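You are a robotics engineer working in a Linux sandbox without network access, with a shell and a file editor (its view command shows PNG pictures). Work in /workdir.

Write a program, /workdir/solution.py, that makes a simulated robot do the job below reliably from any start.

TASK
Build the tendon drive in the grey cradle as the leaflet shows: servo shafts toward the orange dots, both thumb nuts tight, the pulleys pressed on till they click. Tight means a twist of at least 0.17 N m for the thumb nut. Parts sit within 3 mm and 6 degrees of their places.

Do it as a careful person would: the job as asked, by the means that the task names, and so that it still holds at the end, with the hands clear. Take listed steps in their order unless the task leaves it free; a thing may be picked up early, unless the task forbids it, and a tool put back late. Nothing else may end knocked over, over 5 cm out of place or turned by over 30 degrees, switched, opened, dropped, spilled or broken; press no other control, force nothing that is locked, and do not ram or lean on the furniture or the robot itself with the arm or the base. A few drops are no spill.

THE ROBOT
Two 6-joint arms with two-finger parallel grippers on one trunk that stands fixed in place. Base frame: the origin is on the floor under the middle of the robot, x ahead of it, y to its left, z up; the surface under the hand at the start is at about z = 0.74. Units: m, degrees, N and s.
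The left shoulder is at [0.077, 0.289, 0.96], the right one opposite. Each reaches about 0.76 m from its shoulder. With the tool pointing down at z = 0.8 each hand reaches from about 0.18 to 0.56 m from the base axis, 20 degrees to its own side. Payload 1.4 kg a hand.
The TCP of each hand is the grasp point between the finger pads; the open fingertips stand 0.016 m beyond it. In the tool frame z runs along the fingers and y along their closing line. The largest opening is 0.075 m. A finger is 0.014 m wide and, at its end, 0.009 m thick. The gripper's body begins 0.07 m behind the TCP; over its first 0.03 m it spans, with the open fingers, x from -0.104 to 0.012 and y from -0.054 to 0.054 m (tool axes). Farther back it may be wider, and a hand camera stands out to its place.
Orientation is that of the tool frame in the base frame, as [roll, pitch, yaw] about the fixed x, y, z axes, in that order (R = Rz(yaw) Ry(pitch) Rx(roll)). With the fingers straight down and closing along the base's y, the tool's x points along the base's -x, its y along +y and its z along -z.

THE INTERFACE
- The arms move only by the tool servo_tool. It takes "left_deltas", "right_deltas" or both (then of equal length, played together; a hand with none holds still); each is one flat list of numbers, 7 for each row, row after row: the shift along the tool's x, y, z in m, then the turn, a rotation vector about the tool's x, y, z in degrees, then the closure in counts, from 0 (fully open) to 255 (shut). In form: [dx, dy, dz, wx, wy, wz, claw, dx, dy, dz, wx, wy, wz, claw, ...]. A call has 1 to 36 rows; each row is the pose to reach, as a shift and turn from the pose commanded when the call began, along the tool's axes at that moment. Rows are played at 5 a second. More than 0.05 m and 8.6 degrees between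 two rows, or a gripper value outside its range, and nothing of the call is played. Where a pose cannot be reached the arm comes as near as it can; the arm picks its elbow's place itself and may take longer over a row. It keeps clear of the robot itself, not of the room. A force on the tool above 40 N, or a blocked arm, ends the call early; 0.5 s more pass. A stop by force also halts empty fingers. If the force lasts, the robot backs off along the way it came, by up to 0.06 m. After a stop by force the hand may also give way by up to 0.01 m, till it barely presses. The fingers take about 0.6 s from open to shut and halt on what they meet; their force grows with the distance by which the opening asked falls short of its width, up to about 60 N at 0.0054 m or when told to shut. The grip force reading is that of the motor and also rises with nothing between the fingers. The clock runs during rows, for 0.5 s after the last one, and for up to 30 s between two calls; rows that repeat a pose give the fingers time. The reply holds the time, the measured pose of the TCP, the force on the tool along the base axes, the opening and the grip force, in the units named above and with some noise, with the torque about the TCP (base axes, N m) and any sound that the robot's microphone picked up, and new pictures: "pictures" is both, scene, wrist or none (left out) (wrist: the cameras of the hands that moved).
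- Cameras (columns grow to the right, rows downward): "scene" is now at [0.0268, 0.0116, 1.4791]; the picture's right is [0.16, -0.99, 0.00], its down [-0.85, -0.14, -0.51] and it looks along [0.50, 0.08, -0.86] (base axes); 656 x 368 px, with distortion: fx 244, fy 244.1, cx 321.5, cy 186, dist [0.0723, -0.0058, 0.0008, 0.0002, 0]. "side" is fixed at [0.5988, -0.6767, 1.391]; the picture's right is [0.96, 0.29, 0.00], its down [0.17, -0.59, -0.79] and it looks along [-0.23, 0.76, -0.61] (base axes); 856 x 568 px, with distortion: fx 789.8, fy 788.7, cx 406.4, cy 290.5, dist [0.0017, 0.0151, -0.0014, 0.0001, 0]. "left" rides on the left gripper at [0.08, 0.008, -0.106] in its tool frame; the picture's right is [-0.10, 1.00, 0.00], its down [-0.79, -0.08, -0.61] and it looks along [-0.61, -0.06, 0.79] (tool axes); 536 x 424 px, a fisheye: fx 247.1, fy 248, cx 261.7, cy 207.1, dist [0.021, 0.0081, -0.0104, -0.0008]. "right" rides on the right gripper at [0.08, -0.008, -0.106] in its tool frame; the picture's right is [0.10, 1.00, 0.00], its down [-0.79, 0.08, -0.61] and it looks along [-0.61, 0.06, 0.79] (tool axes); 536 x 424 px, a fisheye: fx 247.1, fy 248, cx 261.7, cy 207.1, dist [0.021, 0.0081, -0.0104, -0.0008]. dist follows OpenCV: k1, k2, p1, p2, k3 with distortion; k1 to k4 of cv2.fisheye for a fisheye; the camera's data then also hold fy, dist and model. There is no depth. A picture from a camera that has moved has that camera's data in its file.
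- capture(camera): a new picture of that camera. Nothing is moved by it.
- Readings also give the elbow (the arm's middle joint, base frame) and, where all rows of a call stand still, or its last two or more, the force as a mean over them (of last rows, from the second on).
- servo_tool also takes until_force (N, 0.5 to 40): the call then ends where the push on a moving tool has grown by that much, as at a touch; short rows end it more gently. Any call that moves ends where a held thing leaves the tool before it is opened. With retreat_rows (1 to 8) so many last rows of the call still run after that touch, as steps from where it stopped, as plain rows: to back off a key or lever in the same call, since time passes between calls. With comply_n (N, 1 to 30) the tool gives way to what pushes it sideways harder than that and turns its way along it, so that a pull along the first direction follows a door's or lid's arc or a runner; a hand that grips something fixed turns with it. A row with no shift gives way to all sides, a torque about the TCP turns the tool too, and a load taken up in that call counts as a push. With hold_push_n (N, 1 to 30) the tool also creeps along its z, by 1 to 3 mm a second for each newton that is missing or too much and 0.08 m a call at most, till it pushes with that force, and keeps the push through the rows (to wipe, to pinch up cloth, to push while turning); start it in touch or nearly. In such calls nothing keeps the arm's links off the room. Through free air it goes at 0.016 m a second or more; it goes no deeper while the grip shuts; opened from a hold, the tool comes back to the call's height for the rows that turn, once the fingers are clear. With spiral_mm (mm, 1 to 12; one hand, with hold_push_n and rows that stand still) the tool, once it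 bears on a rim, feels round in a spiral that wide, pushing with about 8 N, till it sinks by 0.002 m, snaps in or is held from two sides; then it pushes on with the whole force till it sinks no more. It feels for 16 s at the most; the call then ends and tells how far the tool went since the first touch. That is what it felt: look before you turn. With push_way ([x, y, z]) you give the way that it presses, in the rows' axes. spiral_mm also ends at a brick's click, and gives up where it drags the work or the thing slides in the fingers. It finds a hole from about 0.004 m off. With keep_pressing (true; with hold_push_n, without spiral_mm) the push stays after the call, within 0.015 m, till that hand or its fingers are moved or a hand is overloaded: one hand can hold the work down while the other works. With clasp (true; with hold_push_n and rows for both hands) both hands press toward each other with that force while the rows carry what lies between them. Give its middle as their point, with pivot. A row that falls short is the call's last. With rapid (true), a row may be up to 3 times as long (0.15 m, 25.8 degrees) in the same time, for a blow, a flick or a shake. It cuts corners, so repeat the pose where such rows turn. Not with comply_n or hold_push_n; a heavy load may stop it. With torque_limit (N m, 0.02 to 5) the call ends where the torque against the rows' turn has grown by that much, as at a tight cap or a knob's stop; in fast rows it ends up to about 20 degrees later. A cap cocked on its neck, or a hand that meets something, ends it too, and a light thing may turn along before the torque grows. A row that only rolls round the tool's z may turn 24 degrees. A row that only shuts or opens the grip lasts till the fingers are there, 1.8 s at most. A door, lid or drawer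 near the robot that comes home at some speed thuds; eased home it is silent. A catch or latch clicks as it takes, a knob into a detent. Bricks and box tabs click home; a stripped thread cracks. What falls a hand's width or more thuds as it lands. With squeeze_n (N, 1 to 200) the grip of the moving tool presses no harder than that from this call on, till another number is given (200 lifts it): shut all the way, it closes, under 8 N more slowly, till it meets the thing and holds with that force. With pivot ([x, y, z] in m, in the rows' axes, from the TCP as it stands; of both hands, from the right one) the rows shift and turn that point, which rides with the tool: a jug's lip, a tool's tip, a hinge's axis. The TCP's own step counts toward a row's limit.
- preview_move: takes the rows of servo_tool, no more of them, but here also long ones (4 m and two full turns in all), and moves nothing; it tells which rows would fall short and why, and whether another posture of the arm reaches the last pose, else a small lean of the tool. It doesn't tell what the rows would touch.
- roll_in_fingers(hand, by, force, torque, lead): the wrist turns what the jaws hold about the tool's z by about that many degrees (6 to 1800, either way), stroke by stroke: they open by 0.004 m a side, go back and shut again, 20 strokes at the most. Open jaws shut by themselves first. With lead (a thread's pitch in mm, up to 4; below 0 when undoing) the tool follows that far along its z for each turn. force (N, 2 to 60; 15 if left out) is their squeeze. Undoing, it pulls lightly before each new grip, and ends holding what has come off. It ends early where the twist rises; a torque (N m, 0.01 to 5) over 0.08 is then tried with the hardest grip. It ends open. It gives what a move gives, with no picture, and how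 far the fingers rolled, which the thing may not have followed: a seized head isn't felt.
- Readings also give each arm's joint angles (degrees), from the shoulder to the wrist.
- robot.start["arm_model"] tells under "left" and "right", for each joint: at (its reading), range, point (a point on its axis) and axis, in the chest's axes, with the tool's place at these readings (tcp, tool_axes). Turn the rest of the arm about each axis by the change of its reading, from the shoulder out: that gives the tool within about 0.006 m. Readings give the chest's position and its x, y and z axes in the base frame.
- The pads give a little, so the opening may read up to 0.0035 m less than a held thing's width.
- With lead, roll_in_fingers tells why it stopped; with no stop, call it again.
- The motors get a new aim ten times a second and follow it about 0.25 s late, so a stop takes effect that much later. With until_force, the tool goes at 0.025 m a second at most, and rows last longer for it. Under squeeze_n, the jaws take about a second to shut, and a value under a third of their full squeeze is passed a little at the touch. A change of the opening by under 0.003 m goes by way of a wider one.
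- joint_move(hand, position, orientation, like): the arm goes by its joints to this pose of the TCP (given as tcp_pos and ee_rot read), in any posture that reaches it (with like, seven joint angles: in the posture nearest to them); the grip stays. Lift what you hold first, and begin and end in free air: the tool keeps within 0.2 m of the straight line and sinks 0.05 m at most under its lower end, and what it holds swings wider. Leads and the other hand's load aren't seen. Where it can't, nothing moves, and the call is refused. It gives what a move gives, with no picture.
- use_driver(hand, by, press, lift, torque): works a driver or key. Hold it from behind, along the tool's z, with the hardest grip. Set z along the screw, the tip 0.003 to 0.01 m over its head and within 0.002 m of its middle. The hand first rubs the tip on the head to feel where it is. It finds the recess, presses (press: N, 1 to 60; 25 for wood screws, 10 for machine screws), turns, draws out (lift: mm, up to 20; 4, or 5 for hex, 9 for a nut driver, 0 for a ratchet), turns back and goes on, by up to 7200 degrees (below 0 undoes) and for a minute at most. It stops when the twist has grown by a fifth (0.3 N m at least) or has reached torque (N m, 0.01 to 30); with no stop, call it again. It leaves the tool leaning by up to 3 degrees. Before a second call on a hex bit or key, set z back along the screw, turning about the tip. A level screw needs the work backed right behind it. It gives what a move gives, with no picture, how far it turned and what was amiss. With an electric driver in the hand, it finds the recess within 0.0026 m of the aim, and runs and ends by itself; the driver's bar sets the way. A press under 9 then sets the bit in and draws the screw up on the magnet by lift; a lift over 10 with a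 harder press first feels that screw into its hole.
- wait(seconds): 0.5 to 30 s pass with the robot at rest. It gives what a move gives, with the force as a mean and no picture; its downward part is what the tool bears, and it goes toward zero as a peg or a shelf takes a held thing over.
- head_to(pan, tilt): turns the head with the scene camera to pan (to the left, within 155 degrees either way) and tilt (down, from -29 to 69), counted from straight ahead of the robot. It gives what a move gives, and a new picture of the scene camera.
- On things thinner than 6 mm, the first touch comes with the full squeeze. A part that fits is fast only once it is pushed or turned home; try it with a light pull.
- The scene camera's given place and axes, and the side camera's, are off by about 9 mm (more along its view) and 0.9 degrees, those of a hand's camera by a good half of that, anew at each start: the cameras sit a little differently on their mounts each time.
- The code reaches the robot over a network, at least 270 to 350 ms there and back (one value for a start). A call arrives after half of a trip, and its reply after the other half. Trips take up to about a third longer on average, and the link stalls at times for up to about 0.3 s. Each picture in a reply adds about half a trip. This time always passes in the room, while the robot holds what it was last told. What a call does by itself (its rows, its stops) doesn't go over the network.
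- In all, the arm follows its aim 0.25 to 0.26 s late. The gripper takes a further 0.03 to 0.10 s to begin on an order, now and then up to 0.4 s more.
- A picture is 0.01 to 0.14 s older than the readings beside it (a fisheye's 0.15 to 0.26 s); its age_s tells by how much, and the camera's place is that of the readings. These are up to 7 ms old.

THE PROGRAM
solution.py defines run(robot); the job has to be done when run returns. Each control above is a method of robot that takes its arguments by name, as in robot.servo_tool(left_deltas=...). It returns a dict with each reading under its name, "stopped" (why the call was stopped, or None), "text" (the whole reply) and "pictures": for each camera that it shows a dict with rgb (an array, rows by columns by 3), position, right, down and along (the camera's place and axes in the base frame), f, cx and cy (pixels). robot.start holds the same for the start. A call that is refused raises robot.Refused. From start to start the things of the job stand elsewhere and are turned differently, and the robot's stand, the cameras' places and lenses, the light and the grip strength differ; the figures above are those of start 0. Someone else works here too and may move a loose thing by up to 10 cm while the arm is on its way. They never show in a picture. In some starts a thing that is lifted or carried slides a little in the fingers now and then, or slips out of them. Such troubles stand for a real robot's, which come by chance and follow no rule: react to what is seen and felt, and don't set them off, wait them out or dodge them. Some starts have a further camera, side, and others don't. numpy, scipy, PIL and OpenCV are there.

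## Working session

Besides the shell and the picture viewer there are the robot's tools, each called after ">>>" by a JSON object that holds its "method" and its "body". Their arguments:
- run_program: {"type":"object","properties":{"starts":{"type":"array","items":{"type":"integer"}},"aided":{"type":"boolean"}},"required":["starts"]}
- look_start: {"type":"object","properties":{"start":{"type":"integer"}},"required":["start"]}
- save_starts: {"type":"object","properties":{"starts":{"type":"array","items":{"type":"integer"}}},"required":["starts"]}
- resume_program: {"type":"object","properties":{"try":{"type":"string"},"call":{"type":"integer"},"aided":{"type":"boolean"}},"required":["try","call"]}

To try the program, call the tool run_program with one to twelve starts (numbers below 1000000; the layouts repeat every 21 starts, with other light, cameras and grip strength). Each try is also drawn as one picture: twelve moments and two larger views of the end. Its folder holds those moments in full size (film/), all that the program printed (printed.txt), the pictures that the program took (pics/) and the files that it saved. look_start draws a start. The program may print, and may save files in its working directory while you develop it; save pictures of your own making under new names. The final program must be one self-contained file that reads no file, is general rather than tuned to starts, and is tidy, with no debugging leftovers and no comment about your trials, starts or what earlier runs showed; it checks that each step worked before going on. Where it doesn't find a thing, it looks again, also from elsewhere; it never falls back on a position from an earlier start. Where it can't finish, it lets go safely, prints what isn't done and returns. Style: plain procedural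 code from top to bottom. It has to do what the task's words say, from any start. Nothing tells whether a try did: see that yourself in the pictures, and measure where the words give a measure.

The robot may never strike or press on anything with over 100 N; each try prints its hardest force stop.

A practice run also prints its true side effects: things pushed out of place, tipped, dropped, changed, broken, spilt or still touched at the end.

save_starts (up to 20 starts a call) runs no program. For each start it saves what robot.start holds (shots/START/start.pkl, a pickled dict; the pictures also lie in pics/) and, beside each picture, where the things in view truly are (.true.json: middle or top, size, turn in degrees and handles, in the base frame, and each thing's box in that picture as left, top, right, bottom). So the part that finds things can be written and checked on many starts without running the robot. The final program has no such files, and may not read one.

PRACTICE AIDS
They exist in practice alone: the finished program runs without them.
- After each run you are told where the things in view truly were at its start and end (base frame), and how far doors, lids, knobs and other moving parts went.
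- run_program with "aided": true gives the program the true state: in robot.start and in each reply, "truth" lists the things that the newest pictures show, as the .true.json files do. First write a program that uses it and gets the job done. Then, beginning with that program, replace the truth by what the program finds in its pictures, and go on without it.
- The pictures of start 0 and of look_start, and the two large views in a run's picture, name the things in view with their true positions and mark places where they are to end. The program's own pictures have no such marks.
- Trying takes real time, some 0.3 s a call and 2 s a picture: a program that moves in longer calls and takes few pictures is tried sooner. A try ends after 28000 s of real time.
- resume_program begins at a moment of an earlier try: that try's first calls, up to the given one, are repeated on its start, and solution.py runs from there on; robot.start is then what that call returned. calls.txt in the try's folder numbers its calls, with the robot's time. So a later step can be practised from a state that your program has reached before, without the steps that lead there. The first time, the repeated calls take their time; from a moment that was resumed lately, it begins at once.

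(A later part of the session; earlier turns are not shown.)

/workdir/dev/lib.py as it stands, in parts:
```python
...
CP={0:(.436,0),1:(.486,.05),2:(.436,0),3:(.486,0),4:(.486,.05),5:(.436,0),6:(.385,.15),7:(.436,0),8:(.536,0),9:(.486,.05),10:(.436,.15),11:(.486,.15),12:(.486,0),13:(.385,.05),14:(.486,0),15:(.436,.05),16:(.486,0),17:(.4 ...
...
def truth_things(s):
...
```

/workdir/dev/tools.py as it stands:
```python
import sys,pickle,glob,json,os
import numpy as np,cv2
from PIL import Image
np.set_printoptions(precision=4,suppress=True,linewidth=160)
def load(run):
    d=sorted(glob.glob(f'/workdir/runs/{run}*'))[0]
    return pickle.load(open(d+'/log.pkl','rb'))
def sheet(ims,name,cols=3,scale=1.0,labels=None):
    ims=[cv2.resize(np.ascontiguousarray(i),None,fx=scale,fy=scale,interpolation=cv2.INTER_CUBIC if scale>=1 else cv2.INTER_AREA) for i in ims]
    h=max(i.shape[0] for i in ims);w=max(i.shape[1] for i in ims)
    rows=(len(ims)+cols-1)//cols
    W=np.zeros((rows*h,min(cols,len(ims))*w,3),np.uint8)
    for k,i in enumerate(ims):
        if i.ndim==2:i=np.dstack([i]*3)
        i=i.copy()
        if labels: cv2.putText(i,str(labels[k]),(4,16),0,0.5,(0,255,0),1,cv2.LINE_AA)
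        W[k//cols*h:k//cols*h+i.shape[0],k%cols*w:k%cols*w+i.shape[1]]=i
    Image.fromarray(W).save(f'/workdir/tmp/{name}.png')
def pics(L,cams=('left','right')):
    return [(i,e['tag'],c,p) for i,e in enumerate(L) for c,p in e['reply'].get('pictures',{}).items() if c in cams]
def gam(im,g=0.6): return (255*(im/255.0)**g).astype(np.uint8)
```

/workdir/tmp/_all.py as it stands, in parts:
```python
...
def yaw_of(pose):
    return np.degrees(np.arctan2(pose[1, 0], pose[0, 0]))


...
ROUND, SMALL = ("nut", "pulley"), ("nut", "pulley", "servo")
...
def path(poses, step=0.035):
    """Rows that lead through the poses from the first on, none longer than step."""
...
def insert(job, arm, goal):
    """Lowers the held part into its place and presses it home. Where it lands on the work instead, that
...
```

```bash
cd /workdir; cat dev/src/5_arms.py dev/src/6_survey.py
```

```text
# ---------------------------------------------------------------- moving an arm

FRICTION = np.array([0.12, 0.38, 0.25, 0.28, 0.13, 0.19])  # by how much each joint trails its command
STIFFNESS = np.radians([75, 75, 75, 11, 11, 11])  # N m for each degree
TRAVEL_HEIGHT = TABLE + 0.08


class Setback(Exception):
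    """A step has not worked."""


def read_pose(reply, hand):
    return frame(reply[hand + "_tcp_pos"], Rotation.from_euler("xyz", reply[hand + "_ee_rot"], degrees=True).as_matrix())


def new_arm(robot, hand):
    read = read_pose(robot.start, hand)
    mount = inv(read) @ view_of(robot.start["pictures"][hand])["pose"]
    return {"robot": robot, "hand": hand, "reply": robot.start, "command": read, "opening": 0.075, "offsets": np.zeros(6),
            "trim": np.eye(4), "mount": mount, "load": None, "parked": False, "clicked": False}


def as_true(arm, read):
    return arm["trim"] @ pose_at(arm["hand"], joints_for(arm["hand"], read) + arm["offsets"])


def as_read(arm, true):
    return pose_at(arm["hand"], joints_for(arm["hand"], inv(arm["trim"]) @ true) - arm["offsets"])


def tool_of(arm):
    return as_true(arm, read_pose(arm["reply"], arm["hand"]))


def aim_of(arm):
    return as_true(arm, arm["command"])


def gap_of(arm):
    return arm["reply"][arm["hand"] + "_finger_gap"]


def load_of(arm):
    """The held part where it is now."""
    return thing_at(arm["load"]["kind"], tool_of(arm) @ arm["load"]["pose"])


def play(arm, poses, **options):
    """Commands the true poses, one to a row. Tells whether a limit on the twist ended it; any other stop is a setback."""
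    hand, arm["parked"], count = arm["hand"], False, 7 if options.get("rapid") else 20
    for first in range(0, len(poses), count):
        goals = [as_read(arm, pose) for pose in poses[first:first + count]]
        steps = [inv(arm["command"]) @ goal for goal in goals]
        rows = [float(value) for step in steps for value in (*step[:3, 3], *np.degrees(rotvec(step)), round(255 - 3400 * arm["opening"]))]
        reply = arm["robot"].servo_tool(**{hand + "_deltas": rows}, **options)
        arm.update(reply=reply, command=goals[-1], clicked=arm["clicked"] or "snap" in reply["text"])
        if reply["stopped"] or "out of reach" in reply["text"]:
            arm["command"] = read_pose(reply, hand)
            distance, angle = apart(arm["command"], goals[-1])
            note("    SHORT", mm(distance), round(angle, 1), sound(arm)[1:])  # dev
            if "the torque grew" in reply["text"]:
                return True
            if reply["stopped"] or distance > 0.02 or angle > 5:
                raise Setback(f"the {hand} arm did not get there: {reply['stopped'] or 'out of reach'}")
    return False


def path(poses, step=0.035):
    """Rows that lead through the poses from the first on, none longer than step."""
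    rows = []
    for begin, end in zip(poses, poses[1:]):
        distance, angle = apart(begin, end)
        count = int(max(distance / step, angle / 7)) + 1
        rows += [between(begin, end, (k + 1) / count) for k in range(count)]
    return rows


def go(arm, goal, step=0.035):
    play(arm, path([aim_of(arm), goal], step) + [goal])


def open_to(arm, opening):
    arm["opening"] = opening
    play(arm, [aim_of(arm)] * 2)


def grip(arm, force):
    arm["opening"] = 0.0
    play(arm, [aim_of(arm)] * 2, squeeze_n=force)


def steer(arm, goal, step=0.02):
    """Goes straight to a pose, commanding each joint as far beyond it as it will trail."""
    now, wanted, aim = (joints_for(arm["hand"], pose) for pose in (tool_of(arm), goal, aim_of(arm)))
    way = np.sign(wanted - now) * (np.abs(wanted - now) > 0.04)
    go(arm, pose_at(arm["hand"], wanted + np.where(way, way * np.clip(way * (aim - now), FRICTION, 5 * FRICTION), aim - now)), step)


def settle(arm, goal, tolerance=0.001):
    """Steers to a pose in free air till the readings agree with it."""
    for _ in range(4):
        steer(arm, goal)
        distance, angle = apart(tool_of(arm), goal)
        if distance < tolerance and angle < 0.6:
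            break
    note("    settled", _ + 1, mm(tool_of(arm)[:3, 3] - goal[:3, 3]), round(angle, 2))  # dev


def bearing(arm, pose, force):
    """The command with which the soft arm, held up at a pose, presses straight down with a force."""
    joints = joints_for(arm["hand"], pose)
    levers = np.array([(pose_at(arm["hand"], joints + step) - pose)[2] @ [*PADS, 1] for step in 0.01 * np.eye(6)]) / np.radians(0.01)
    return pose_at(arm["hand"], joints - force * levers / STIFFNESS)


def lowest_at(arm, pose):
    """The height of the lowest point of the gripper and of what it holds; over the robot's stand, points count as lower."""
    points = gripper_at(pose, 0.075)
    if arm["load"]:
        bounds = BOUNDS[arm["load"]["kind"]]
        points = np.vstack([points, carry(pose @ arm["load"]["pose"], list(itertools.product(*zip(bounds["lo"], bounds["hi"]))))])
    return (points[:, 2] - (points[:, 0] < STAND_FRONT) * (STAND_TOP - TRAVEL_HEIGHT)).min()


def travel(arm, goal):
    """Goes to a pose by the joints, with the shoulder raised as far as it takes to pass over all things."""
    begin, end = joints_for(arm["hand"], aim_of(arm)), joints_for(arm["hand"], goal)
    distance, angle = apart(aim_of(arm), goal)
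    poses = []
    for joints in np.linspace(begin, end, int(max(distance / 0.03, np.abs(end - begin).max() / 6)) + 2) if distance > 0.02 or angle > 12 else ():
        while lowest_at(arm, pose_at(arm["hand"], joints)) < TRAVEL_HEIGHT:
            joints = joints - [0, 0.3, 0, 0, 0, 0]
        poses.append(pose_at(arm["hand"], joints))
    play(arm, path([aim_of(arm), *poses, goal], 0.045) + [goal])


def park(arm):
    """Takes the arm out of the head camera's way."""
    if not arm["parked"]:
        pose = frame([0.27, 0.3 * SIDE[arm["hand"]], 1.14], tool_turn(0, 38))
        arm["trim"] = np.eye(4)
        travel(arm, as_true(arm, pose))
        turn = Rotation.from_matrix(pose[:3, :3]).as_euler("xyz", degrees=True)
        arm["reply"] = arm["robot"].joint_move(hand=arm["hand"], position=pose[:3, 3].tolist(), orientation=turn.tolist(),
                                               like=list(arm["reply"][arm["hand"] + "_joint angles"]))
        arm["command"], arm["parked"] = pose, True


def look(arm):
    """A picture from the hand's camera, placed where that truly is."""
    play(arm, [aim_of(arm)], pictures="wrist")
    view = dict(view_of(arm["reply"]["pictures"][arm["hand"]]), pose=tool_of(arm) @ arm["mount"], gap=gap_of(arm))
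    hide_fingers(view, arm["mount"], view["gap"])
    return view


def viewpoints(arm, point, distance):
    """Tool poses from which the camera sees a point, from the rightmost heading to the leftmost, each as steep as can be."""
    outward, poses = np.degrees(np.arctan2(*(point - shoulder_of(arm["hand"]))[1::-1])), []
    for heading in outward + np.arange(-60, 61, 10):
        choices = [frame(point - distance * turn[:, 2], turn) for turn in (tool_turn(heading, tilt) for tilt in range(5, 56, 5))]
        choices = [raised(pose, max(0, TRAVEL_HEIGHT + 0.01 - lowest_at(arm, pose))) for pose in choices]
        poses += [pose for pose in choices if room_in_joints(arm, pose) > 5][:1]
    return poses


# ---------------------------------------------------------------- getting one's bearings

OFFSET_SPREAD = np.array([1.0, 1.5, 1.5, 2.0, 1.5, 3.5])
GAZES = ((0, 56), (20, 50), (-20, 62), (0, 42))  # the head's pan and tilt
SURE = 0.55  # the share of its edges that a thing must show to be taken for real


def head_view(job, pan, tilt):
    """A picture from the head with both arms out of its way; once the cradle's place is known, the camera's is set by it."""
    for arm in job["arms"]:
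        park(arm)
    view = view_of(job["robot"].head_to(pan=pan, tilt=tilt)["pictures"]["scene"])
    if job["built"]:
        cradle = job["built"][0]
        seen = locate(view, cradle, job["built"], 0.04, 4)
        view["pose"] = cradle["pose"] @ inv(seen["pose"]) @ view["pose"]
    return view


def ground_in(view, known):
    """The heights of what bounds the bare table: pale boards and walls are tall, other things low, the floor nothing."""
    paint = pixels_at(view["paint"], project(view, GRID))
    unknown = ~covered(view, known, GRID)
    rough = cv2.morphologyEx(((paint != WOOD) & unknown).astype(np.uint8), cv2.MORPH_OPEN, np.ones((21, 21), np.uint8)) > 0
    floor = np.cumsum(~rough, 0) == 0
    pale = rough & (cv2.blur((rough & np.isin(paint, (WHITE, GREY))).astype(np.float32), (21, 21)) > 0.25)
    tall = np.minimum(3.5 * STEP * np.cumsum(pale, 0), 0.4) * pale
    return cv2.dilate(np.maximum(tall, np.where(floor, 1e-5, 0.04) * rough).astype(np.float32), np.ones((3, 5), np.uint8))


def solve_offsets(job, sights):
    """The joints' offsets and the cradle's place that agree best with how the hand cameras saw the cradle."""
    def cradle_at(guess):
        return frame([*guess[:2], TABLE], yawed(guess[2]))

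    def misses(guess):
        rows = [guess[3:] / np.tile(OFFSET_SPREAD, 2), (guess[:3] - first) / [0.02, 0.02, 2]]
        for number, joints, seen in sights:
            arm = job["arms"][number]
            miss = inv(cradle_at(guess)) @ pose_at(arm["hand"], joints + guess[3:].reshape(2, 6)[number]) @ arm["mount"] @ seen
            rows += [miss[:3, 3] / 0.0008, np.degrees(rotvec(miss)) / 0.25]
        return np.concatenate(rows)

    first = job["first guess"]
    best = least_squares(misses, [*first, *np.zeros(12)], x_scale=[0.01, 0.01] + [1] * 13, loss="soft_l1", f_scale=2)
    job["built"][0]["pose"] = cradle_at(best.x)
    for arm, offsets in zip(job["arms"], best.x[3:].reshape(2, 6)):
        arm["offsets"] = offsets
    note("  solved", mm(best.x[:2]), np.round(best.x[2:], 1), "worst", np.round(np.abs(best.fun[15:]).max(), 1))  # dev


def calibrate(job):
    """Finds the cradle, and lets each hand look at it from three sides."""
    for gaze in GAZES:
        found = find(head_view(job, *gaze), "cradle", [], 1)
        if found and found[0]["share"] > 0.45:
            break
    else:
        raise Setback("the cradle was not found")
    job["built"], job["first guess"], sights = found, np.array([*found[0]["pose"][:2, 3], yaw_of(found[0]["pose"])]), []
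    for number, arm in enumerate(job["arms"]):
        given, views = arm["mount"], []
        for share in (0.5, 0.0, 1.0, 0.25, 0.75):
            poses = viewpoints(arm, job["built"][0]["pose"][:3, 3] + 0.02 * UP, 0.11)
            if not poses or sum(sight[0] == number for sight in sights) == 3:
                break
            travel(arm, poses[round(share * (len(poses) - 1))])
            views.append(look(arm))
            arm["mount"] = find_mount(given, views)
            view = dict(views[-1], pose=tool_of(arm) @ arm["mount"])
            seen = locate(view, job["built"][0], [], 0.07, 12, (20, 20, 20, 5, 5, 8))
            seen = fit([view], seen, [], seen["pose"], (20, 20, 20, 5, 5, 8))
            note(arm["hand"], "cradle", round(seen["share"], 2), mm(seen["pose"][:3, 3] - job["built"][0]["pose"][:3, 3]))  # dev
            show("cradle", view, [seen])  # dev
            if seen["share"] > SURE:
                sights.append((number, joints_for(arm["hand"], read_pose(arm["reply"], arm["hand"])), inv(view["pose"]) @ seen["pose"]))
                solve_offsets(job, sights)
        park(arm)
    job["arms"] = [arm for number, arm in enumerate(job["arms"]) if sum(sight[0] == number for sight in sights) > 1]
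    if not job["arms"]:
        raise Setback("the hand cameras did not find the cradle")


def missing(job, kind):
    """The places for this kind of part that are still empty, by their numbers."""
    taken = [thing["place"] for thing in job["built"] if thing["kind"] == kind]
    return {number: place for number, place in enumerate(PLACES[kind]) if number not in taken}


def survey(job, pan, tilt):
    """Finds the loose parts with the head camera; what a hand has measured stays if the head agrees."""
    view, earlier, bare = head_view(job, pan, tilt), job["loose"], 1.0
    loose = [thing for thing in earlier if thing["kind"] == "rest" and thing.get("bare")]
    for kind in ("plate", "servo", "pulley", "nut"):
        for thing in find(view, kind, job["built"] + loose, len(missing(job, kind)), bare) if missing(job, kind) else ():
            same = [old for old in earlier if old["kind"] == kind and old.get("measured") and np.linalg.norm((old["pose"] - thing["pose"])[:2, 3]) < 0.016]
            if same or thing["share"] > SURE:
                loose.append((same + [thing])[0])
        if kind == "plate":
            if not any(thing["kind"] == "rest" for thing in loose):
                loose += [thing_at("rest", raised(thing["pose"], -REST_HEIGHT)) for thing in loose]
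            job["ground"] = ground_in(view, job["built"] + loose)
            bare = job["ground"] == 0
    job["loose"] = loose
    note("survey", [(thing["kind"][:2], *mm(thing["pose"][:2, 3], 0), round(thing.get("share", 0), 2)) for thing in loose])  # dev
    show("survey", view, job["built"] + loose)  # dev
```

```bash
cd /workdir; cat dev/src/7_handling.py dev/src/8_run.py dev/devtail.py dev/build.py
```

```text
# ---------------------------------------------------------------- taking and putting parts

PADS = np.array([0, 0, 0.008])
CARRYING_GRIP = 32
IN_FINGERS = (0.7, 0.3, 2.0, 0.5, 1.5, 0.5)
AFTER_TOUCH = (2.0, 0.5, 0.2, 0.5, 1.5, 0.5)


def replace(job, old, new):
    job["loose"] = [thing for thing in job["loose"] if thing is not old] + ([new] if new else [])


def inspect(job, move):
    """Measures the part of a move and its neighbours with the hand's camera. Gives the part."""
    arm, thing = move["arm"], move["thing"]
    for other in job["arms"]:
        if other is not arm:
            park(other)
    grasp = thing["pose"] @ move["spin"] @ move["grasp"]
    arm["opening"] = 0.06
    travel(arm, min(viewpoints(arm, thing["pose"][:3, 3] + 0.015 * UP, 0.1), key=lambda pose: apart(pose, grasp)[1]))
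    view = look(arm)
    found = recognize(view, thing, job["built"] + job["loose"], 0.02, ON_TABLE_NEARBY)
    note("  inspect", round(found["share"], 2), mm((found["pose"] - thing["pose"])[:3, 3]), round(apart(found["pose"], thing["pose"])[1]))  # dev
    show("inspect", view, [found], job["built"])  # dev
    if found["share"] < SURE:
        replace(job, thing, None)
        raise Setback(f"the {thing['kind']} is not where it was")
    found["measured"] = True
    replace(job, thing, found)
    for other in job["loose"]:
        if other["kind"] == "rest" and thing["kind"] == "plate" and not other.get("bare"):
            other["pose"] = raised(found["pose"], -REST_HEIGHT)
        elif other is not found and other["kind"] != "rest" and apart(other["pose"], found["pose"])[0] < 0.13:
            seen = locate(view, other, job["built"] + job["loose"], 0.012, 10, ON_TABLE_NEARBY)
            other.update(seen if seen["share"] > 0.7 else {})
    return found


def measure_load(job, arm, view):
    """Fits the held part in a picture. Till it has touched the work, it may have slid down in the fingers."""
    tool, load = tool_of(arm), arm["load"]
    about = frame(carry(tool, PADS), yawed(yaw_of(tool[:, 1:]) - 90))
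    spread, slides = (AFTER_TOUCH, [0]) if load["touched"] else (IN_FINGERS, [0, 0.004, 0.008])
    fits = [fit([view], thing_at(load["kind"], raised(tool @ load["taken"], -slide)), job["built"] + job["loose"], about, spread, (4, 3, 2, 2))
            for slide in slides]
    seen = fits[np.argmax([each["share"] - 10 * slide for each, slide in zip(fits, slides)])]
    change = inv(about) @ seen["pose"] @ inv(tool @ load["taken"]) @ about  # dev
    note("    load", [round(each["share"], 2) for each in fits], mm(change[:3, 3]), np.round(np.degrees(rotvec(change)), 1), "gap", mm(gap_of(arm)), truth_miss(arm, seen))  # dev
    if seen["share"] > 0.3:
        load["pose"] = inv(tool) @ seen["pose"]


def touch_table(arm, pose):
    """Sets the open fingertips lightly on the table under a pose, and trims the arm's readings by that."""
    on_table = raised(pose, TABLE - gripper_at(pose, gap_of(arm))[:, 2].min())
    steer(arm, on_table, 0.005)
    go(arm, bearing(arm, on_table, 3.5), 0.004)
    error = gripper_at(tool_of(arm), gap_of(arm))[:, 2].min() - TABLE
    note("    table", mm(error), arm["reply"][arm["hand"] + "_wrist_force"])  # dev
    arm["trim"] = raised(arm["trim"], -error)
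    go(arm, raised(tool_of(arm), 0.005))


def sight(job, arm, thing, others, spread):
    """Measures a loose part anew from close by."""
    view = look(arm)
    found = locate(view, thing, others, 0.008, 0, spread)
    note("  sight", round(found["share"], 2), mm((found["pose"] - thing["pose"])[:3, 3]), round(apart(found["pose"], thing["pose"])[1], 1), truth_miss(arm, found))  # dev
    show("sight", view, [found], others)  # dev
    if found["share"] < 0.45:
        raise Setback(f"the {thing['kind']} is not where it was")
    return dict(found, pose=frame(found["pose"][:3, 3], yawed(yaw_of(found["pose"]))))


def fetch(job, move):
    """Takes up the part of a move."""
    arm, thing, grasp = move["arm"], move["thing"], move["spin"] @ move["grasp"]
    replace(job, thing, None)
    others = job["built"] + job["loose"]
    thing = dict(thing, pose=raised(thing["pose"], foot_height(thing) - thing["pose"][2, 3]))
    arm["opening"] = move["gap"]
    travel(arm, raised(thing["pose"] @ grasp, HOVER))
    thing = sight(job, arm, thing, others, ON_TABLE)
    settle(arm, raised(thing["pose"] @ grasp, 0.02), 0.002)
    if gripper_at(thing["pose"] @ grasp, move["gap"])[:, 2].min() < TABLE + 0.005:
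        touch_table(arm, thing["pose"] @ grasp)
    else:
        steer(arm, raised(thing["pose"] @ grasp, 0.003), 0.008)
    thing = sight(job, arm, thing, others, ON_TABLE)
    target = thing["pose"] @ grasp
    settle(arm, target, 0.0012)
    grip(arm, CARRYING_GRIP)
    note("  gripped", mm(gap_of(arm)), mm(move["width"]), arm["reply"][arm["hand"] + "_grip_force"], mm((tool_of(arm) - target)[:3, 3]))  # dev
    if abs(gap_of(arm) - move["width"] + 0.001) > 0.004:
        raise Setback(f"the fingers missed the {thing['kind']}")
    taken = frame((inv(tool_of(arm)) @ target)[:3, 3] * [1, 0, 1]) @ inv(move["grasp"])
    arm["load"] = dict(thing_at(thing["kind"], taken), taken=taken, touched=False)
    for other in job["loose"]:
        other["bare"] = other.get("bare") or thing["kind"] == "plate"
    go(arm, raised(aim_of(arm), HOVER), 0.015)


def foot_height(thing):
    return TABLE + REST_HEIGHT * (thing["kind"] == "plate" and thing["pose"][2, 3] > TABLE + REST_HEIGHT / 2)


def holding_at(arm, pose):
    """The tool's pose that has the held part at a pose."""
    return pose @ inv(arm["load"]["pose"])


def let_go(arm, opening):
    """Takes the strain off the arm, opens the fingers and lifts them clear."""
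    if arm["load"]:
        go(arm, tool_of(arm))
    open_to(arm, opening)
    arm["load"] = None
    go(arm, raised(tool_of(arm), 0.04), 0.015)


def set_down(job, move):
    """Puts the held part on the table."""
    arm = move["arm"]
    travel(arm, raised(holding_at(arm, move["goal"]), HOVER))
    measure_load(job, arm, look(arm))
    steer(arm, holding_at(arm, raised(move["goal"], 0.008)))
    steer(arm, holding_at(arm, raised(move["goal"], -0.005)), 0.005)
    note("  set down", mm((load_of(arm)["pose"] - move["goal"])[:3, 3]))  # dev
    job["loose"].append(dict(thing_at(move["thing"]["kind"], move["goal"]), measured=True))
    let_go(arm, move["gap"])


# ---------------------------------------------------------------- fitting parts in the cradle

ENTRY = {"servo": 0.018, "plate": 0.0165, "nut": 0.0117, "pulley": 0.006}  # how high over its place a part first meets the work
HOME = {"servo": 0.009, "plate": 0.0045, "nut": 0.009, "pulley": 0.0}  # under what height it is home, and the force that takes it there
PRESS = {"servo": 4, "plate": 5, "nut": 3, "pulley": 16}


def look_at_work(job, arm):
    """A picture of the cradle, by which the arm's readings are trimmed."""
    view, cradle = look(arm), job["built"][0]
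    others = job["built"] + job["loose"] + ([load_of(arm)] if arm["load"] else [])
    about = frame([*tool_of(arm)[:2, 3], TABLE + 0.03])
    seen = fit([view], cradle, others, about, (2, 2, 2, 0.5, 0.5, 0.5), (8, 5, 3, 2, 2))
    change = inv(about) @ cradle["pose"] @ inv(seen["pose"]) @ about  # dev
    note("    work", round(seen["share"], 2), mm(change[:3, 3]), np.round(np.degrees(rotvec(change)), 1))  # dev
    if seen["share"] > 0.4:
        arm["trim"] = cradle["pose"] @ inv(seen["pose"]) @ arm["trim"]
    return dict(view, pose=tool_of(arm) @ arm["mount"])


def miss_of(arm, goal):
    """How far the held part lies from a goal, in the goal's axes."""
    return (inv(goal) @ load_of(arm)["pose"])[:3, 3]


def report(arm, goal, tag):  # dev
    note("   ", tag, mm((load_of(arm)["pose"] - goal)[:3, 3]), np.round(np.degrees(rotvec(inv(goal) @ load_of(arm)["pose"])), 1), "F", arm["reply"][arm["hand"] + "_wrist_force"], "click" * arm["clicked"])  # dev


def insert(job, arm, goal):
    """Lowers the held part into its place and presses it home. Where it lands on the work instead, that
    tells how low it sits in the fingers, and the camera tells how to aim better."""
    kind, load, aim = arm["load"]["kind"], arm["load"], goal
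    entry = ENTRY[kind]
    travel(arm, raised(holding_at(arm, goal), entry + 0.025))
    measure_load(job, arm, look_at_work(job, arm))
    steer(arm, holding_at(arm, raised(goal, entry + 0.008)))
    measure_load(job, arm, look_at_work(job, arm))
    for _ in range(12):
        settle(arm, holding_at(arm, raised(aim, entry + 0.004)))
        report(arm, goal, "lined")  # dev
        arm["clicked"] = False
        steer(arm, holding_at(arm, raised(aim, entry - 0.003)), 0.003)
        go(arm, bearing(arm, holding_at(arm, raised(aim, entry)), 3), 0.004)
        report(arm, goal, "landed")  # dev
        landed = miss_of(arm, goal)[2]
        if landed < entry - 0.003 or kind == "pulley":
            go(arm, bearing(arm, holding_at(arm, goal), PRESS[kind]), 0.005)
            report(arm, goal, "pressed")  # dev
            if miss_of(arm, goal)[2] < HOME[kind] and np.linalg.norm(miss_of(arm, goal)[:2]) < 0.005 or arm["clicked"] and kind == "pulley":
                return
            go(arm, bearing(arm, holding_at(arm, raised(aim, entry)), 2), 0.008)
        load["taken"] = load["pose"] = inv(tool_of(arm)) @ raised(load_of(arm)["pose"], entry - miss_of(arm, goal)[2])
        load["touched"] = True
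        view = look_at_work(job, arm)
        measure_load(job, arm, view)
        report(arm, goal, "stuck")  # dev
        show("stuck", view, [load_of(arm), *job["built"]], job["loose"])  # dev
        aim = goal @ frame(np.clip(0.5 * ((inv(goal) @ aim)[:3, 3] - miss_of(arm, goal)), -0.0012, 0.0012) * [1, 1, 0])
        go(arm, raised(tool_of(arm), 0.009), 0.008)
    raise Setback(f"the {kind} does not go in")


def turn_gently(arm, begin, axis, degrees, limit):
    """Turns the held nut clockwise in small steps till the twist reads more than a limit. Gives the readings."""
    twists = []
    yaws = [true_yaw(arm, axis)]  # dev
    for angle in range(6, degrees + 1, 6):
        play(arm, [spun(begin, axis, -angle)] * 3)
        twists.append(arm["reply"][arm["hand"] + "_torque"][2])
        yaws.append(true_yaw(arm, axis) if limit < 9 else 0)  # dev
        if twists[-1] > limit:
            break
    note("    twists", twists, yaws)  # dev
    return twists


def screw_down(arm, move):
    """Runs the nut down its stud stroke by stroke with a light grip, and tightens it with a hard one."""
    axis, stroke = move["goal"][:3, 3], min(round(STROKE_COST / move["ease"]), 210)
    begin = raised(move["goal"] @ move["grasp"], 0.003)
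    angles = np.linspace(0, -stroke, int(stroke / 22) + 2)
    free = np.median(turn_gently(arm, bearing(arm, holding_at(arm, raised(move["goal"], 0.0057)), 2), axis, 30, np.inf))
    turned, seated, arm["load"] = 30, False, None
    for _ in range(4000 // stroke + 6):
        open_to(arm, move["width"] + 0.01)
        play(arm, [spun(begin, axis, angle) for angle in angles[angles > -turned][::-1]], rapid=True)
        steer(arm, begin)
        grip(arm, 50 if seated else 25)
        if abs(gap_of(arm) - move["width"]) > 0.004:
            raise Setback("the nut is no longer on its stud")
        if seated:
            twists = turn_gently(arm, aim_of(arm), axis, min(stroke, 66), free + 0.3)
            if twists[-1] > free + 0.22:
                return
            turned, seated = 6 * len(twists), False
        else:
            seated = play(arm, [spun(begin, axis, angle) for angle in angles[1:]], rapid=True, torque_limit=0.15)
            turned = (yaw_of(begin[:, 1:]) - yaw_of(tool_of(arm)[:, 1:]) + 20) % 360 - 19
            note("    stroke", stroke, round(turned), seated, arm["reply"][arm["hand"] + "_torque"][2], mm(gap_of(arm)), mm((tool_of(arm) - spun(begin, axis, -turned))[:3, 3]))  # dev
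    raise Setback("the nut does not come tight")


def in_place(job, arm, thing):
    """Whether the hand's camera sees a part in its place in the cradle."""
    view = look_at_work(job, arm)
    seen = fit([view], thing, job["built"] + job["loose"], thing["pose"], (3, 3, 3, 2, 2, 3), (6, 4, 3, 2))
    note("  check", round(seen["share"], 2), mm((seen["pose"] - thing["pose"])[:3, 3]), np.round(np.degrees(rotvec(inv(thing["pose"]) @ seen["pose"])), 1), truth_miss(arm, thing))  # dev
    show("check", view, [seen], job["built"])  # dev
    note("    yaw", true_yaw(arm, thing["pose"][:3, 3], False))  # dev
    return seen["share"] > 0.35 and apart(seen["pose"], thing["pose"])[0] < 0.003


# ---------------------------------------------------------------- the job

def move_next(job, kind):
    """Takes one part of a kind to its place, or nearer to it."""
    for gaze in GAZES:
        survey(job, *gaze)
        things = [thing for thing in job["loose"] if thing["kind"] == kind]
        if things:
            break
    else:
        raise Setback(f"no {kind} was found")
    move = plan_move(job, kind, missing(job, kind), things)
    for _ in range(2):
        tell(move)  # dev
        arm = move["arm"]
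        thing = inspect(job, move)
        move = plan_move(job, kind, missing(job, kind), [thing])
        if move["arm"] is arm:
            break
    tell(move)  # dev
    if np.isinf(move["cost"]):
        raise Setback(f"the {kind} is out of the hands' reach")
    arm = move["arm"]
    fetch(job, move)
    if move["place"] is None:
        set_down(job, move)
        return
    checkpoint(job, move, "held")  # dev
    insert(job, arm, move["goal"])
    if kind == "nut":
        screw_down(arm, move)
    let_go(arm, move["width"] + LOOSE)
    placed = dict(thing_at(kind, move["goal"]), place=move["place"])
    in_place(job, arm, placed)
    job["built"].append(placed)


def recover(job):
    """Frees the hands after a setback."""
    for arm in job["arms"]:
        if not arm["parked"]:
            view = look(arm)  # dev
            show("setback", view, [], [])  # dev
            let_go(arm, 0.06)


def run(robot):
    job = {"robot": robot, "arms": [new_arm(robot, hand) for hand in SIDE], "built": [], "loose": []}
    calibrate(job)
    build(job)


def build(job):
    for kind in PLACES:
        for _ in range(2 * len(PLACES[kind]) + 2):
            if missing(job, kind):
                checkpoint(job, None, kind)  # dev
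                try:
                    move_next(job, kind)
                except Setback as setback:
                    print(setback)
                    note("SETBACK", setback)  # dev
                    recover(job)
        if missing(job, kind):
            print("not done:", kind)
            break
    for arm in job["arms"]:
        park(arm)
    checkpoint(job, None, "end")  # dev


# ================================================================ development only
import pickle, time, traceback
DEV = {"calls": 0, "shown": 0, "time": 0.0, "log": [], "notes": open("notes.txt", "w")}
np.set_printoptions(suppress=True, linewidth=200, legacy="1.25")


def mm(value, digits=1):
    return np.round(np.asarray(value) * 1e3, digits)


def note(*words):
    print("%d %.0fs" % (DEV["calls"], DEV["time"]), *words, file=DEV["notes"], flush=True)


def sound(arm):
    return [line for line in arm["reply"]["text"].split("\n") if not any(line.startswith(key) for key in ("time_s", "left_", "right_", "chest", "head"))]


CP = {0:(.436,0),1:(.486,.05),2:(.436,0),3:(.486,0),4:(.486,.05),5:(.436,0),6:(.385,.15),7:(.436,0),8:(.536,0),9:(.486,.05),10:(.436,.15),11:(.486,.15),12:(.486,0),13:(.385,.05),14:(.486,0),15:(.436,.05),16:(.486,0),17:(.436,.10),18:(.385,.10),19:(.385,.05),20:(.436,.10)}
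TRUE_NAMES = {"servo": ("servo", 0.025), "plate": ("clamp plate", 0.0025), "nut": ("thumb nut", 0.0065), "pulley": ("tendon pulley", 0.007)}


def truth_miss(arm, thing):
    truth, job = arm["reply"].get("truth"), DEV.get("job")
    if not truth or not job:
        return ""
    cradle = job["built"][0]["pose"]
    if "CP" not in DEV:
        DEV["CP"] = min(CP.values(), key=lambda p: np.linalg.norm(cradle[:2, 3] - p))
    name, height = TRUE_NAMES[thing["kind"]]
    mine = carry(frame([*DEV["CP"], 0.74]) @ inv(cradle) @ thing["pose"], [0, 0, height])
    near = [t for t in truth if t["name"] == name]
    if not near:
        return "no truth"
    t = min(near, key=lambda t: np.linalg.norm(mine - t["centre"]))
    return "ERR %s true %s tilt %s" % (mm(mine - t["centre"]), mm(np.subtract(t["centre"], [*DEV["CP"], 0.74 + height]), 1), t["tilt"])


def true_yaw(arm, axis, new=True):
    if "truth" not in arm["robot"].start:
        return 0
    if new:
        look(arm)
    return ([round(t["yaw"]) for t in arm["reply"].get("truth", []) if t["name"] == "thumb nut" and abs(t["centre"][1] - axis[1]) < 0.03 and t["centre"][2] > 0.78] + [None])[0]


def tell(move):
    g = move["grasp"]
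    note("MOVE", move["thing"]["kind"], mm(move["thing"]["pose"][:2, 3], 0), round(yaw_of(move["thing"]["pose"])), move["arm"]["hand"], "tilt", round(np.degrees(np.arcsin(-g[2, 0]))),
         "width", mm(move["width"]), "->", move["place"], mm(move["goal"][:2, 3], 0), round(yaw_of(move["goal"])), "cost", round(move["cost"], 1))


def show(tag, view, things, others=()):
    scale = 2
    image = cv2.resize((255 * (np.clip(view["rgb"] * 0.85, 0, 255) / 255) ** 0.7).astype(np.uint8), None, fx=scale, fy=scale, interpolation=cv2.INTER_CUBIC)
    for thing in things:
        own, _, _, weight = edges_of(view, thing, list(things) + list(others), 3.0)
        for (u, v), w in zip((project(view, carry(thing["pose"], own)) + 0.5) * scale - 0.5, weight):
            cv2.circle(image, (int(u * 16), int(v * 16)), 10, (0, 255, 0) if w > 0.9 else (0, 160, 255), -1, cv2.LINE_AA, 4)
    name = "v%03d_%s" % (DEV["calls"], tag)
    cv2.imwrite(name + ".jpg", image[..., ::-1], [cv2.IMWRITE_JPEG_QUALITY, 88])
    slim = {key: value for key, value in view.items() if key in ("pose", "lens", "gap")}
    DEV["log"].append({"show": name, "view": slim, "picture": DEV["picture"], "things": pickle.loads(pickle.dumps(list(things))), "others": pickle.loads(pickle.dumps(list(others))),
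                       "arms": {arm["hand"]: pickle.loads(pickle.dumps({key: arm[key] for key in ("mount", "offsets", "trim", "load")})) for arm in DEV.get("arms", ())}})


def checkpoint(job, move, tag):
    note("CHECKPOINT", tag)
    DEV["job"] = job
    robot = job["robot"]
    for holder in (job, *job["arms"]):
        holder["robot"] = None
    for arm in job["arms"]:
        arm["reply"] = dict(arm["reply"], pictures={})
    pickle.dump((job, move), open("state%03d.pkl" % DEV["calls"], "wb"))
    for holder in (job, *job["arms"]):
        holder["robot"] = robot


def restore(robot, name):
    job, move = pickle.loads(name) if isinstance(name, bytes) else pickle.load(open(name, "rb"))
    for holder in (job, *job["arms"]):
        holder["robot"] = robot
    DEV["arms"], DEV["job"] = job["arms"], job
    return job, move


class Logged:
    def __init__(self, robot):
        self.robot, self.start, self.Refused = robot, robot.start, robot.Refused

    def __getattr__(self, name):
        def call(**words):
            reply = getattr(self.robot, name)(**words)
            DEV["calls"] += 1
            DEV["time"] = reply.get("time_s", DEV["time"])
            for camera, picture in reply.get("pictures", {}).items():
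                DEV["picture"] = dict(picture, rgb=cv2.imencode(".png", picture["rgb"])[1])
            DEV["log"].append({"call": DEV["calls"], "name": name, "words": words, "reply": dict(reply, pictures={})})
            return reply
        return call


real_run, real_new_arm = run, new_arm


def new_arm(robot, hand):
    arm = real_new_arm(robot, hand)
    DEV.setdefault("arms", []).append(arm)
    return arm


def run(robot):
    began = time.time()
    try:
        real_run(Logged(robot))
    except Exception:
        note(traceback.format_exc())
        print(traceback.format_exc()[-600:])
    finally:
        pickle.dump(DEV["log"], open("log.pkl", "wb"))
        print("calls", DEV["calls"], "sim", DEV["time"], "real", round(time.time() - began), "cpu", round(time.process_time()))
import sys,glob,re
src=''.join(open(f).read() for f in sorted(glob.glob('/workdir/dev/src/*.py')))
if len(sys.argv)>1 and sys.argv[1]=='final':
    src=''.join(l for l in src.splitlines(True) if not l.rstrip().endswith('# dev'))
    src=re.sub(r'\n{4,}','\n\n\n',src)
else:
    for extra in sys.argv[1:]: src+='\n\n'+open(extra).read()
    src+=open('/workdir/dev/devtail.py').read()
open('/workdir/solution.py','w').write(src)
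compile(src,'solution.py','exec')
```

View /workdir/start0/pics/000_side.png

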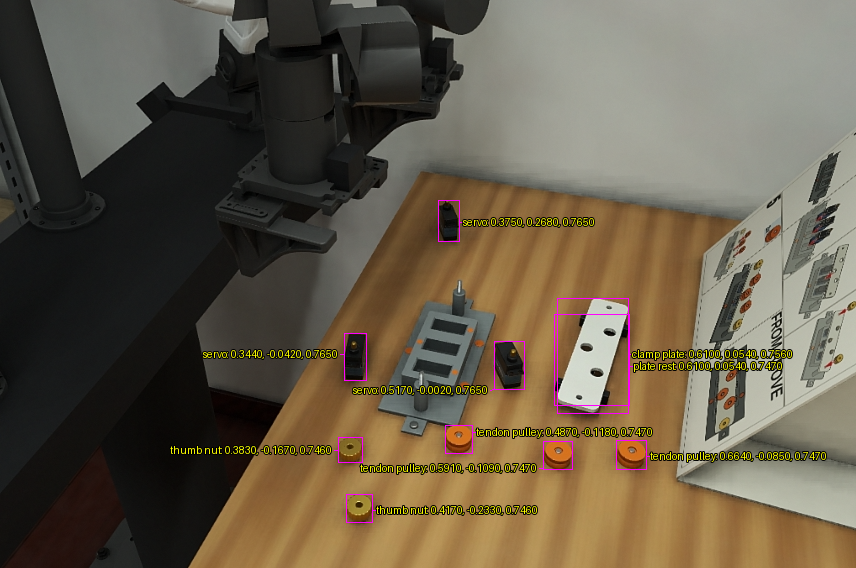

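```bash
cd /workdir; ls; ls runs 2>/dev/null | tail -30; cat dev/s.py; cat dev/n.sh; cat dev/sv.py; cat dev/lib.py; cat tmp/t21.py
```

```text
dev
pics
runs
shots
solution.py
start0
tmp
005_start17
005_start19
005_start6
006_start0
007_start0
007_start10
007_start13
008_start10
009_start10
010_start10
011_start10
012_start10
013_start10
014_start10
015_start10
016_start10
017_start10
018_start10
019_start10
019_start13
019_start15
019_start5
020_start15
021_start5
022_start13
022_start15
022_start18
022_start2
022_start6
022_start7
import sys,glob,re
# s.py run : one line per move
for f in sorted(glob.glob(f'/workdir/runs/{sys.argv[1]}*/notes.txt')):
    print('==',f.split('/')[3]);line=''
    last=None
    for l in open(f):
        l=re.sub(r'\s+',' ',l.replace('[ ','[')).strip();w=l.split(' ')
        if len(w)<3 or not w[0].isdigit(): continue
        k=w[2]
        if k=='MOVE': last=re.sub(r' width \S+','',' '.join(w[3:])).replace('left','L').replace('right','R').replace('tilt ','t').replace('cost ','c').replace('. ',' ').replace('.]',']');last=w[0]+' '+re.sub(r'(-> \S+) \[.*\] \S+',r'\1',last)
        elif k in('inspect','sight'): line+=' %s%s'%(k[0],w[3])
        elif k=='table': line+=' T'+w[3]
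        elif k=='gripped': line+=' g'+w[3]
        elif k=='landed': line+=' L'+l.split(']')[0].split(' ')[-1]
        elif k=='pressed': line+=' P'+l.split(']')[0].split(' ')[-1]+('!' if 'click' in l else '')
        elif k=='stroke': line+='.' if 'False' in l else '|'
        elif k=='twists' and len(sys.argv)>2: line+=' '+' '.join(w[3:]).replace(', ',',')
        elif k in('check','SETBACK','set'):
            print(last,line,k[:5],' '.join(w[3:]).split('] ')[0][:70] if k!='SETBACK' else ' '.join(w[3:])[-60:] if 'stopped' not in l else l[l.index('):')+2:][:30]);line='';last=w[0]
#!/bin/bash
# n.sh run [from] [to]
cut -c1-${W:-220} /workdir/runs/$1/notes.txt | sed 's/\[\"\(left\|right\) joints allow a turn about the tool.s z of//; s/np.float64//g' | awk -v a=${2:-0} -v b=${3:-99999} '($1+0>=a && $1+0<=b) || $1 !~ /^[0-9]+$/'
import sys;sys.path.insert(0,'/workdir/dev')
from tools import *
os.system("rm -f /workdir/tmp/a.png")
# sv.py run crop(x,y,w,h or -) scale cols names...
run,crop,scale,cols=sys.argv[1:5];ims=[];lab=[]
for n in sys.argv[5:]:
    r=run
    if ':' in n: r,n=n.split(':')
    f=sorted(glob.glob(f'/workdir/runs/{r}/v{n}*.jpg')+glob.glob(f'/workdir/runs/{r}/{n}*.png'))[0];im=np.array(Image.open(f).convert('RGB'))
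    if crop!='-': x,y,w,h=map(int,crop.split(','));im=im[y:y+h,x:x+w]
    ims.append(im);lab.append(os.path.basename(f))
sheet(ims,'a',int(cols),float(scale),lab)
from tools import *
import time
def source(upto=9):
    out=''
    for f in sorted(glob.glob('/workdir/dev/src/*.py')):
        if int(os.path.basename(f)[0])<=upto: out+=open(f).read()
    return out.replace('#SHAPES#',open('/workdir/dev/shapes_param.py').read()+'SHAPES={k:make_shapes(k,p) for k,p in PAR.items()}\n')
open('/workdir/tmp/_all.py','w').write(source())
exec(compile(source(),'/workdir/tmp/_all.py','exec'))
CP={0:(.436,0),1:(.486,.05),2:(.436,0),3:(.486,0),4:(.486,.05),5:(.436,0),6:(.385,.15),7:(.436,0),8:(.536,0),9:(.486,.05),10:(.436,.15),11:(.486,.15),12:(.486,0),13:(.385,.05),14:(.486,0),15:(.436,.05),16:(.486,0),17:(.436,.10),18:(.385,.10),19:(.385,.05),20:(.436,.10)}
NAMES={'servo':'servo','clamp plate':'plate','tendon pulley':'pulley','thumb nut':'nut','plate rest':'rest'}
def truth_things(s):
    seen={}
    for f in glob.glob(f'/workdir/shots/{s%21}/pics/*.true.json'):
        for t in json.load(open(f))['things']: seen[(t['name'],tuple(t['centre']))]=t
    out=[thing_at('cradle',frame([*CP[s%21],0.74]))]
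    for k in sorted(seen):
        t=seen[k]
        if t['name'] in NAMES:
            b=thing_at(NAMES[t['name']],frame([*t['centre'][:2],0.754 if t['name']=='clamp plate' else 0.74],yawed(t['yaw']+90)));b['true']=b['pose'].copy();out.append(b)
    return out
def overlay(view,things,others=(),scale=3,crop=None,g=0.7,pixels=2.5,at=None):
    im=cv2.resize(gam(np.clip(view['rgb'].astype(np.float32)*0.85,0,255),g),None,fx=scale,fy=scale,interpolation=cv2.INTER_CUBIC);allp=[]
    for b in things:
        own,n,mix,w=edges_of(view,b,list(things)+list(others),pixels)
        uv=project(view,carry(b['pose'],own));allp.append(uv)
        for (u,v),ww in zip((uv+0.5)*scale-0.5,w): cv2.circle(im,(int(u*16),int(v*16)),12,(0,255,0) if ww>0.9 else (0,160,255),-1,cv2.LINE_AA,4)
    if crop is not None:
        allp=np.vstack(allp);c=((allp.min(0)+allp.max(0))/2*scale).astype(int) if len(allp) else np.array([0,0])
        if at is not None: c=(project(view,np.asarray(at))*scale).astype(int)
        x=int(np.clip(c[0]-crop[0]//2,0,max(0,im.shape[1]-crop[0])));y=int(np.clip(c[1]-crop[1]//2,0,max(0,im.shape[0]-crop[1])))
        im=im[y:y+crop[1],x:x+crop[0]]
    return im
note=lambda *a:print(*a)
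show=lambda *a:None
mm=lambda v,d=1:np.round(np.asarray(v)*1e3,d).tolist()
import pickle
def shown(run):
    L=pickle.load(open(glob.glob(f'/workdir/runs/{run}/log.pkl')[0],'rb'));out={}
    for e in L:
        if 'show' in e: out[e['show'][1:]]=e
    return out
def view_from(e):
    p=dict(e['picture'],rgb=cv2.imdecode(e['picture']['rgb'],1));v=dict(view_of(p),**e['view'])
    if 'gap' in v:
        hand=min(e['arms'],key=lambda h:abs(e['arms'][h]['mount'][1,3]-0.008*(1 if p.get('hand','left')=='left' else -1))) if False else None
    return v
def calls(run):
    return {e['call']:e for e in pickle.load(open(glob.glob(f'/workdir/runs/{run}/log.pkl')[0],'rb')) if 'call' in e}
def hand_view(run,name):
    e=shown(run)[name];c=calls(run)[int(name[:3])];hand='left' if 'left_deltas' in c['words'] else 'right'
    v=view_from(e);hide_fingers(v,e['arms'][hand]['mount'],v['gap']);v['tool']=v['pose']@inv(e['arms'][hand]['mount']);return v,e,c
def true_in(e,c,start,cradle):
    """truth things of a reply in my frame"""
    T=cradle@inv(frame([*CP[start%21],0.74]));out=[]
    for t in c['reply'].get('truth',[]):
        if t['name'] in NAMES and t['name']!='plate rest':
            k=NAMES[t['name']];h={'nut':0.0064,'pulley':0.007,'servo':0.025,'plate':0.0025}[k]
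            z=t['centre'][2]-h
            if abs(z-0.74)<0.0012: z=0.74
            out.append(dict(thing_at(k,T@frame([*t['centre'][:2],z],yawed(t['yaw']+90))),tilt=t['tilt']))
    return out
import sys;sys.path.insert(0,'/workdir/dev')
from lib import *
for s in (map(int,sys.argv[1:]) if len(sys.argv)>1 else range(21)):
    T=truth_things(s);cx,cy=CP[s]
    ground=np.zeros(GRID.shape[:2],np.float32);ground[GRID[...,1]>cy+0.42]=0.4;ground[GRID[...,0]<cx-0.155]=0.0001
    ground=np.maximum(ground,np.clip((GRID[...,0]-cx-0.275)*3.5,0,0.4)*(GRID[...,1]>cy-0.10)).astype(np.float32);ground[(GRID[...,1]<cy-0.42)]=0.05
    job=dict(arms=[dict(hand=h,offsets=np.zeros(6)) for h in SIDE],built=T[:1],loose=T[1:],ground=ground)
    out=[];t0=time.time()
    for kind in PLACES:
        places=dict(enumerate(PLACES[kind]));out.append('| '+kind[:2])
        while places and any(t['kind']==kind for t in job['loose']):
            m=plan_move(job,kind,places,[t for t in job['loose'] if t['kind']==kind])
            if np.isinf(m['cost']): out.append('FAIL');job['loose']=[t for t in job['loose'] if t['kind']!=kind];break
            g=m['grasp'];tilt=np.degrees(np.arcsin(-g[2,0]));roll=np.degrees(np.arcsin(g[2,1]))
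            out.append('%s%s%.0f%s(%.0f)'%(m['arm']['hand'][0].upper(),'*' if m['place'] is None else '',tilt,'/%.0f'%((g[1,3]+0.008*g[1,2])*1e3) if kind=='plate' else 'e' if m['width']>0.05 else '',m['cost']))
            job['loose']=[t for t in job['loose'] if t is not m['thing']]
            if m['place'] is None: job['loose'].append(thing_at(kind,m['goal']))
            else: job['built'].append(thing_at(kind,m['goal']));del places[m['place']]
    print(s,' '.join(out),'%.0fs'%(time.time()-t0),flush=True)
```

```bash
cd /workdir; cat > tmp/t30.py <<'E'
import sys;sys.path.insert(0,'/workdir/dev')
from lib import *
for s in range(21):
    T=truth_things(s)
    print(s,CP[s],' '.join('%s(%d,%d%s)'%(t['kind'][:2],*(t['pose'][:2,3]*1e3),',%d'%yaw_of(t['pose']) if t['kind'] not in ROUND else '') for t in T[1:] if t['kind']!='rest'))
E
python3 tmp/t30.py
```

```text
0 (0.436, 0) pl(610,54,-5) se(344,-42,-77) se(375,268,117) se(517,-2,-59) pu(487,-118) pu(591,-109) pu(664,-85) nu(383,-167) nu(417,-233)
1 (0.486, 0.05) pl(634,69,13) se(388,-49,159) se(484,240,128) se(606,220,-40) pu(500,-194) pu(634,-197) pu(652,-141) nu(432,-129) nu(495,-104)
2 (0.436, 0) pl(581,0,0) se(324,20,-113) se(404,173,29) se(511,19,113) pu(371,-158) pu(520,157) pu(585,-268) nu(583,-151) nu(644,72)
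3 (0.486, 0) pl(584,-53,-13) se(388,-43,153) se(393,48,175) se(469,207,-149) pu(468,-169) pu(569,125) pu(702,-167) nu(676,-105) nu(695,-4)
4 (0.486, 0.05) pl(671,80,-24) se(383,57,61) se(491,-125,-114) se(523,291,-118) pu(424,-108) pu(592,-120) pu(715,-59) nu(544,186) nu(699,-174)
5 (0.436, 0) pl(576,-49,33) se(457,302,118) se(496,152,-169) se(536,240,163) pu(336,93) pu(514,-185) pu(605,-221) nu(362,-18) nu(382,-171)
6 (0.385, 0.15) pl(563,197,31) se(293,233,-148) se(307,319,-135) se(399,368,101) pu(317,17) pu(455,-47) pu(583,53) nu(312,-43) nu(607,-86)
7 (0.436, 0) pl(542,94,18) se(332,-8,-67) se(502,229,160) se(637,238,33) pu(455,-152) pu(457,-239) pu(610,-222) nu(558,-39) nu(662,-11)
8 (0.536, 0) pl(667,-85,5) se(537,207,-108) se(574,263,-4) se(627,146,-16) pu(424,83) pu(444,-68) pu(462,-186) nu(450,6) nu(741,105)
9 (0.486, 0.05) pl(619,150,-3) se(435,229,-29) se(443,343,51) se(686,289,-157) pu(407,98) pu(440,-149) pu(718,69) nu(442,-204) nu(505,-99)
10 (0.436, 0.15) pl(548,145,-14) se(309,193,-93) se(357,152,63) se(460,329,-49) pu(342,32) pu(374,245) pu(406,-135) nu(385,-78) nu(502,-7)
11 (0.486, 0.15) pl(625,127,7) se(458,410,176) se(665,336,-36) se(763,372,36) pu(379,115) pu(488,-48) pu(521,302) nu(406,247) nu(553,113)
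12 (0.486, 0) pl(666,19,23) se(386,46,-121) se(396,-60,118) se(572,30,97) pu(365,-173) pu(454,195) pu(465,-178) nu(527,-147) nu(610,241)
13 (0.385, 0.05) pl(501,52,2) se(290,12,-167) se(492,204,52) se(572,128,-117) pu(325,179) pu(369,-99) pu(415,-208) nu(286,-176) nu(335,-148)
14 (0.486, 0) pl(615,-6,6) se(399,243,167) se(429,-130,-138) se(469,186,103) pu(440,-269) pu(492,-156) pu(552,-176) nu(401,29) nu(620,-199)
15 (0.436, 0.05) pl(575,0,1) se(333,161,-79) se(350,312,-66) se(508,256,148) pu(364,-111) pu(402,-252) pu(480,-119) nu(441,197) nu(520,153)
16 (0.486, 0) pl(620,-91,0) se(487,162,159) se(555,225,78) se(662,173,-83) pu(387,2) pu(395,-198) pu(516,-313) nu(405,-101) nu(697,-8)
17 (0.436, 0.1) pl(620,46,-24) se(370,260,-148) se(526,297,-148) se(647,245,47) pu(351,-55) pu(528,-94) pu(558,-148) nu(363,-106) nu(513,-10)
18 (0.385, 0.1) pl(510,67,2) se(325,252,85) se(400,349,-55) se(583,294,-109) pu(358,-153) pu(578,-45) pu(661,-49) nu(281,130) nu(405,-70)
19 (0.385, 0.05) pl(502,-72,2) se(338,238,62) se(484,259,-20) se(507,191,134) pu(276,43) pu(308,169) pu(403,-146) nu(336,-90) nu(490,111)
20 (0.436, 0.1) pl(590,105,13) se(443,345,153) se(478,275,131) se(595,304,81) pu(332,187) pu(342,46) pu(388,-51) nu(556,-155) nu(610,-126)
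```

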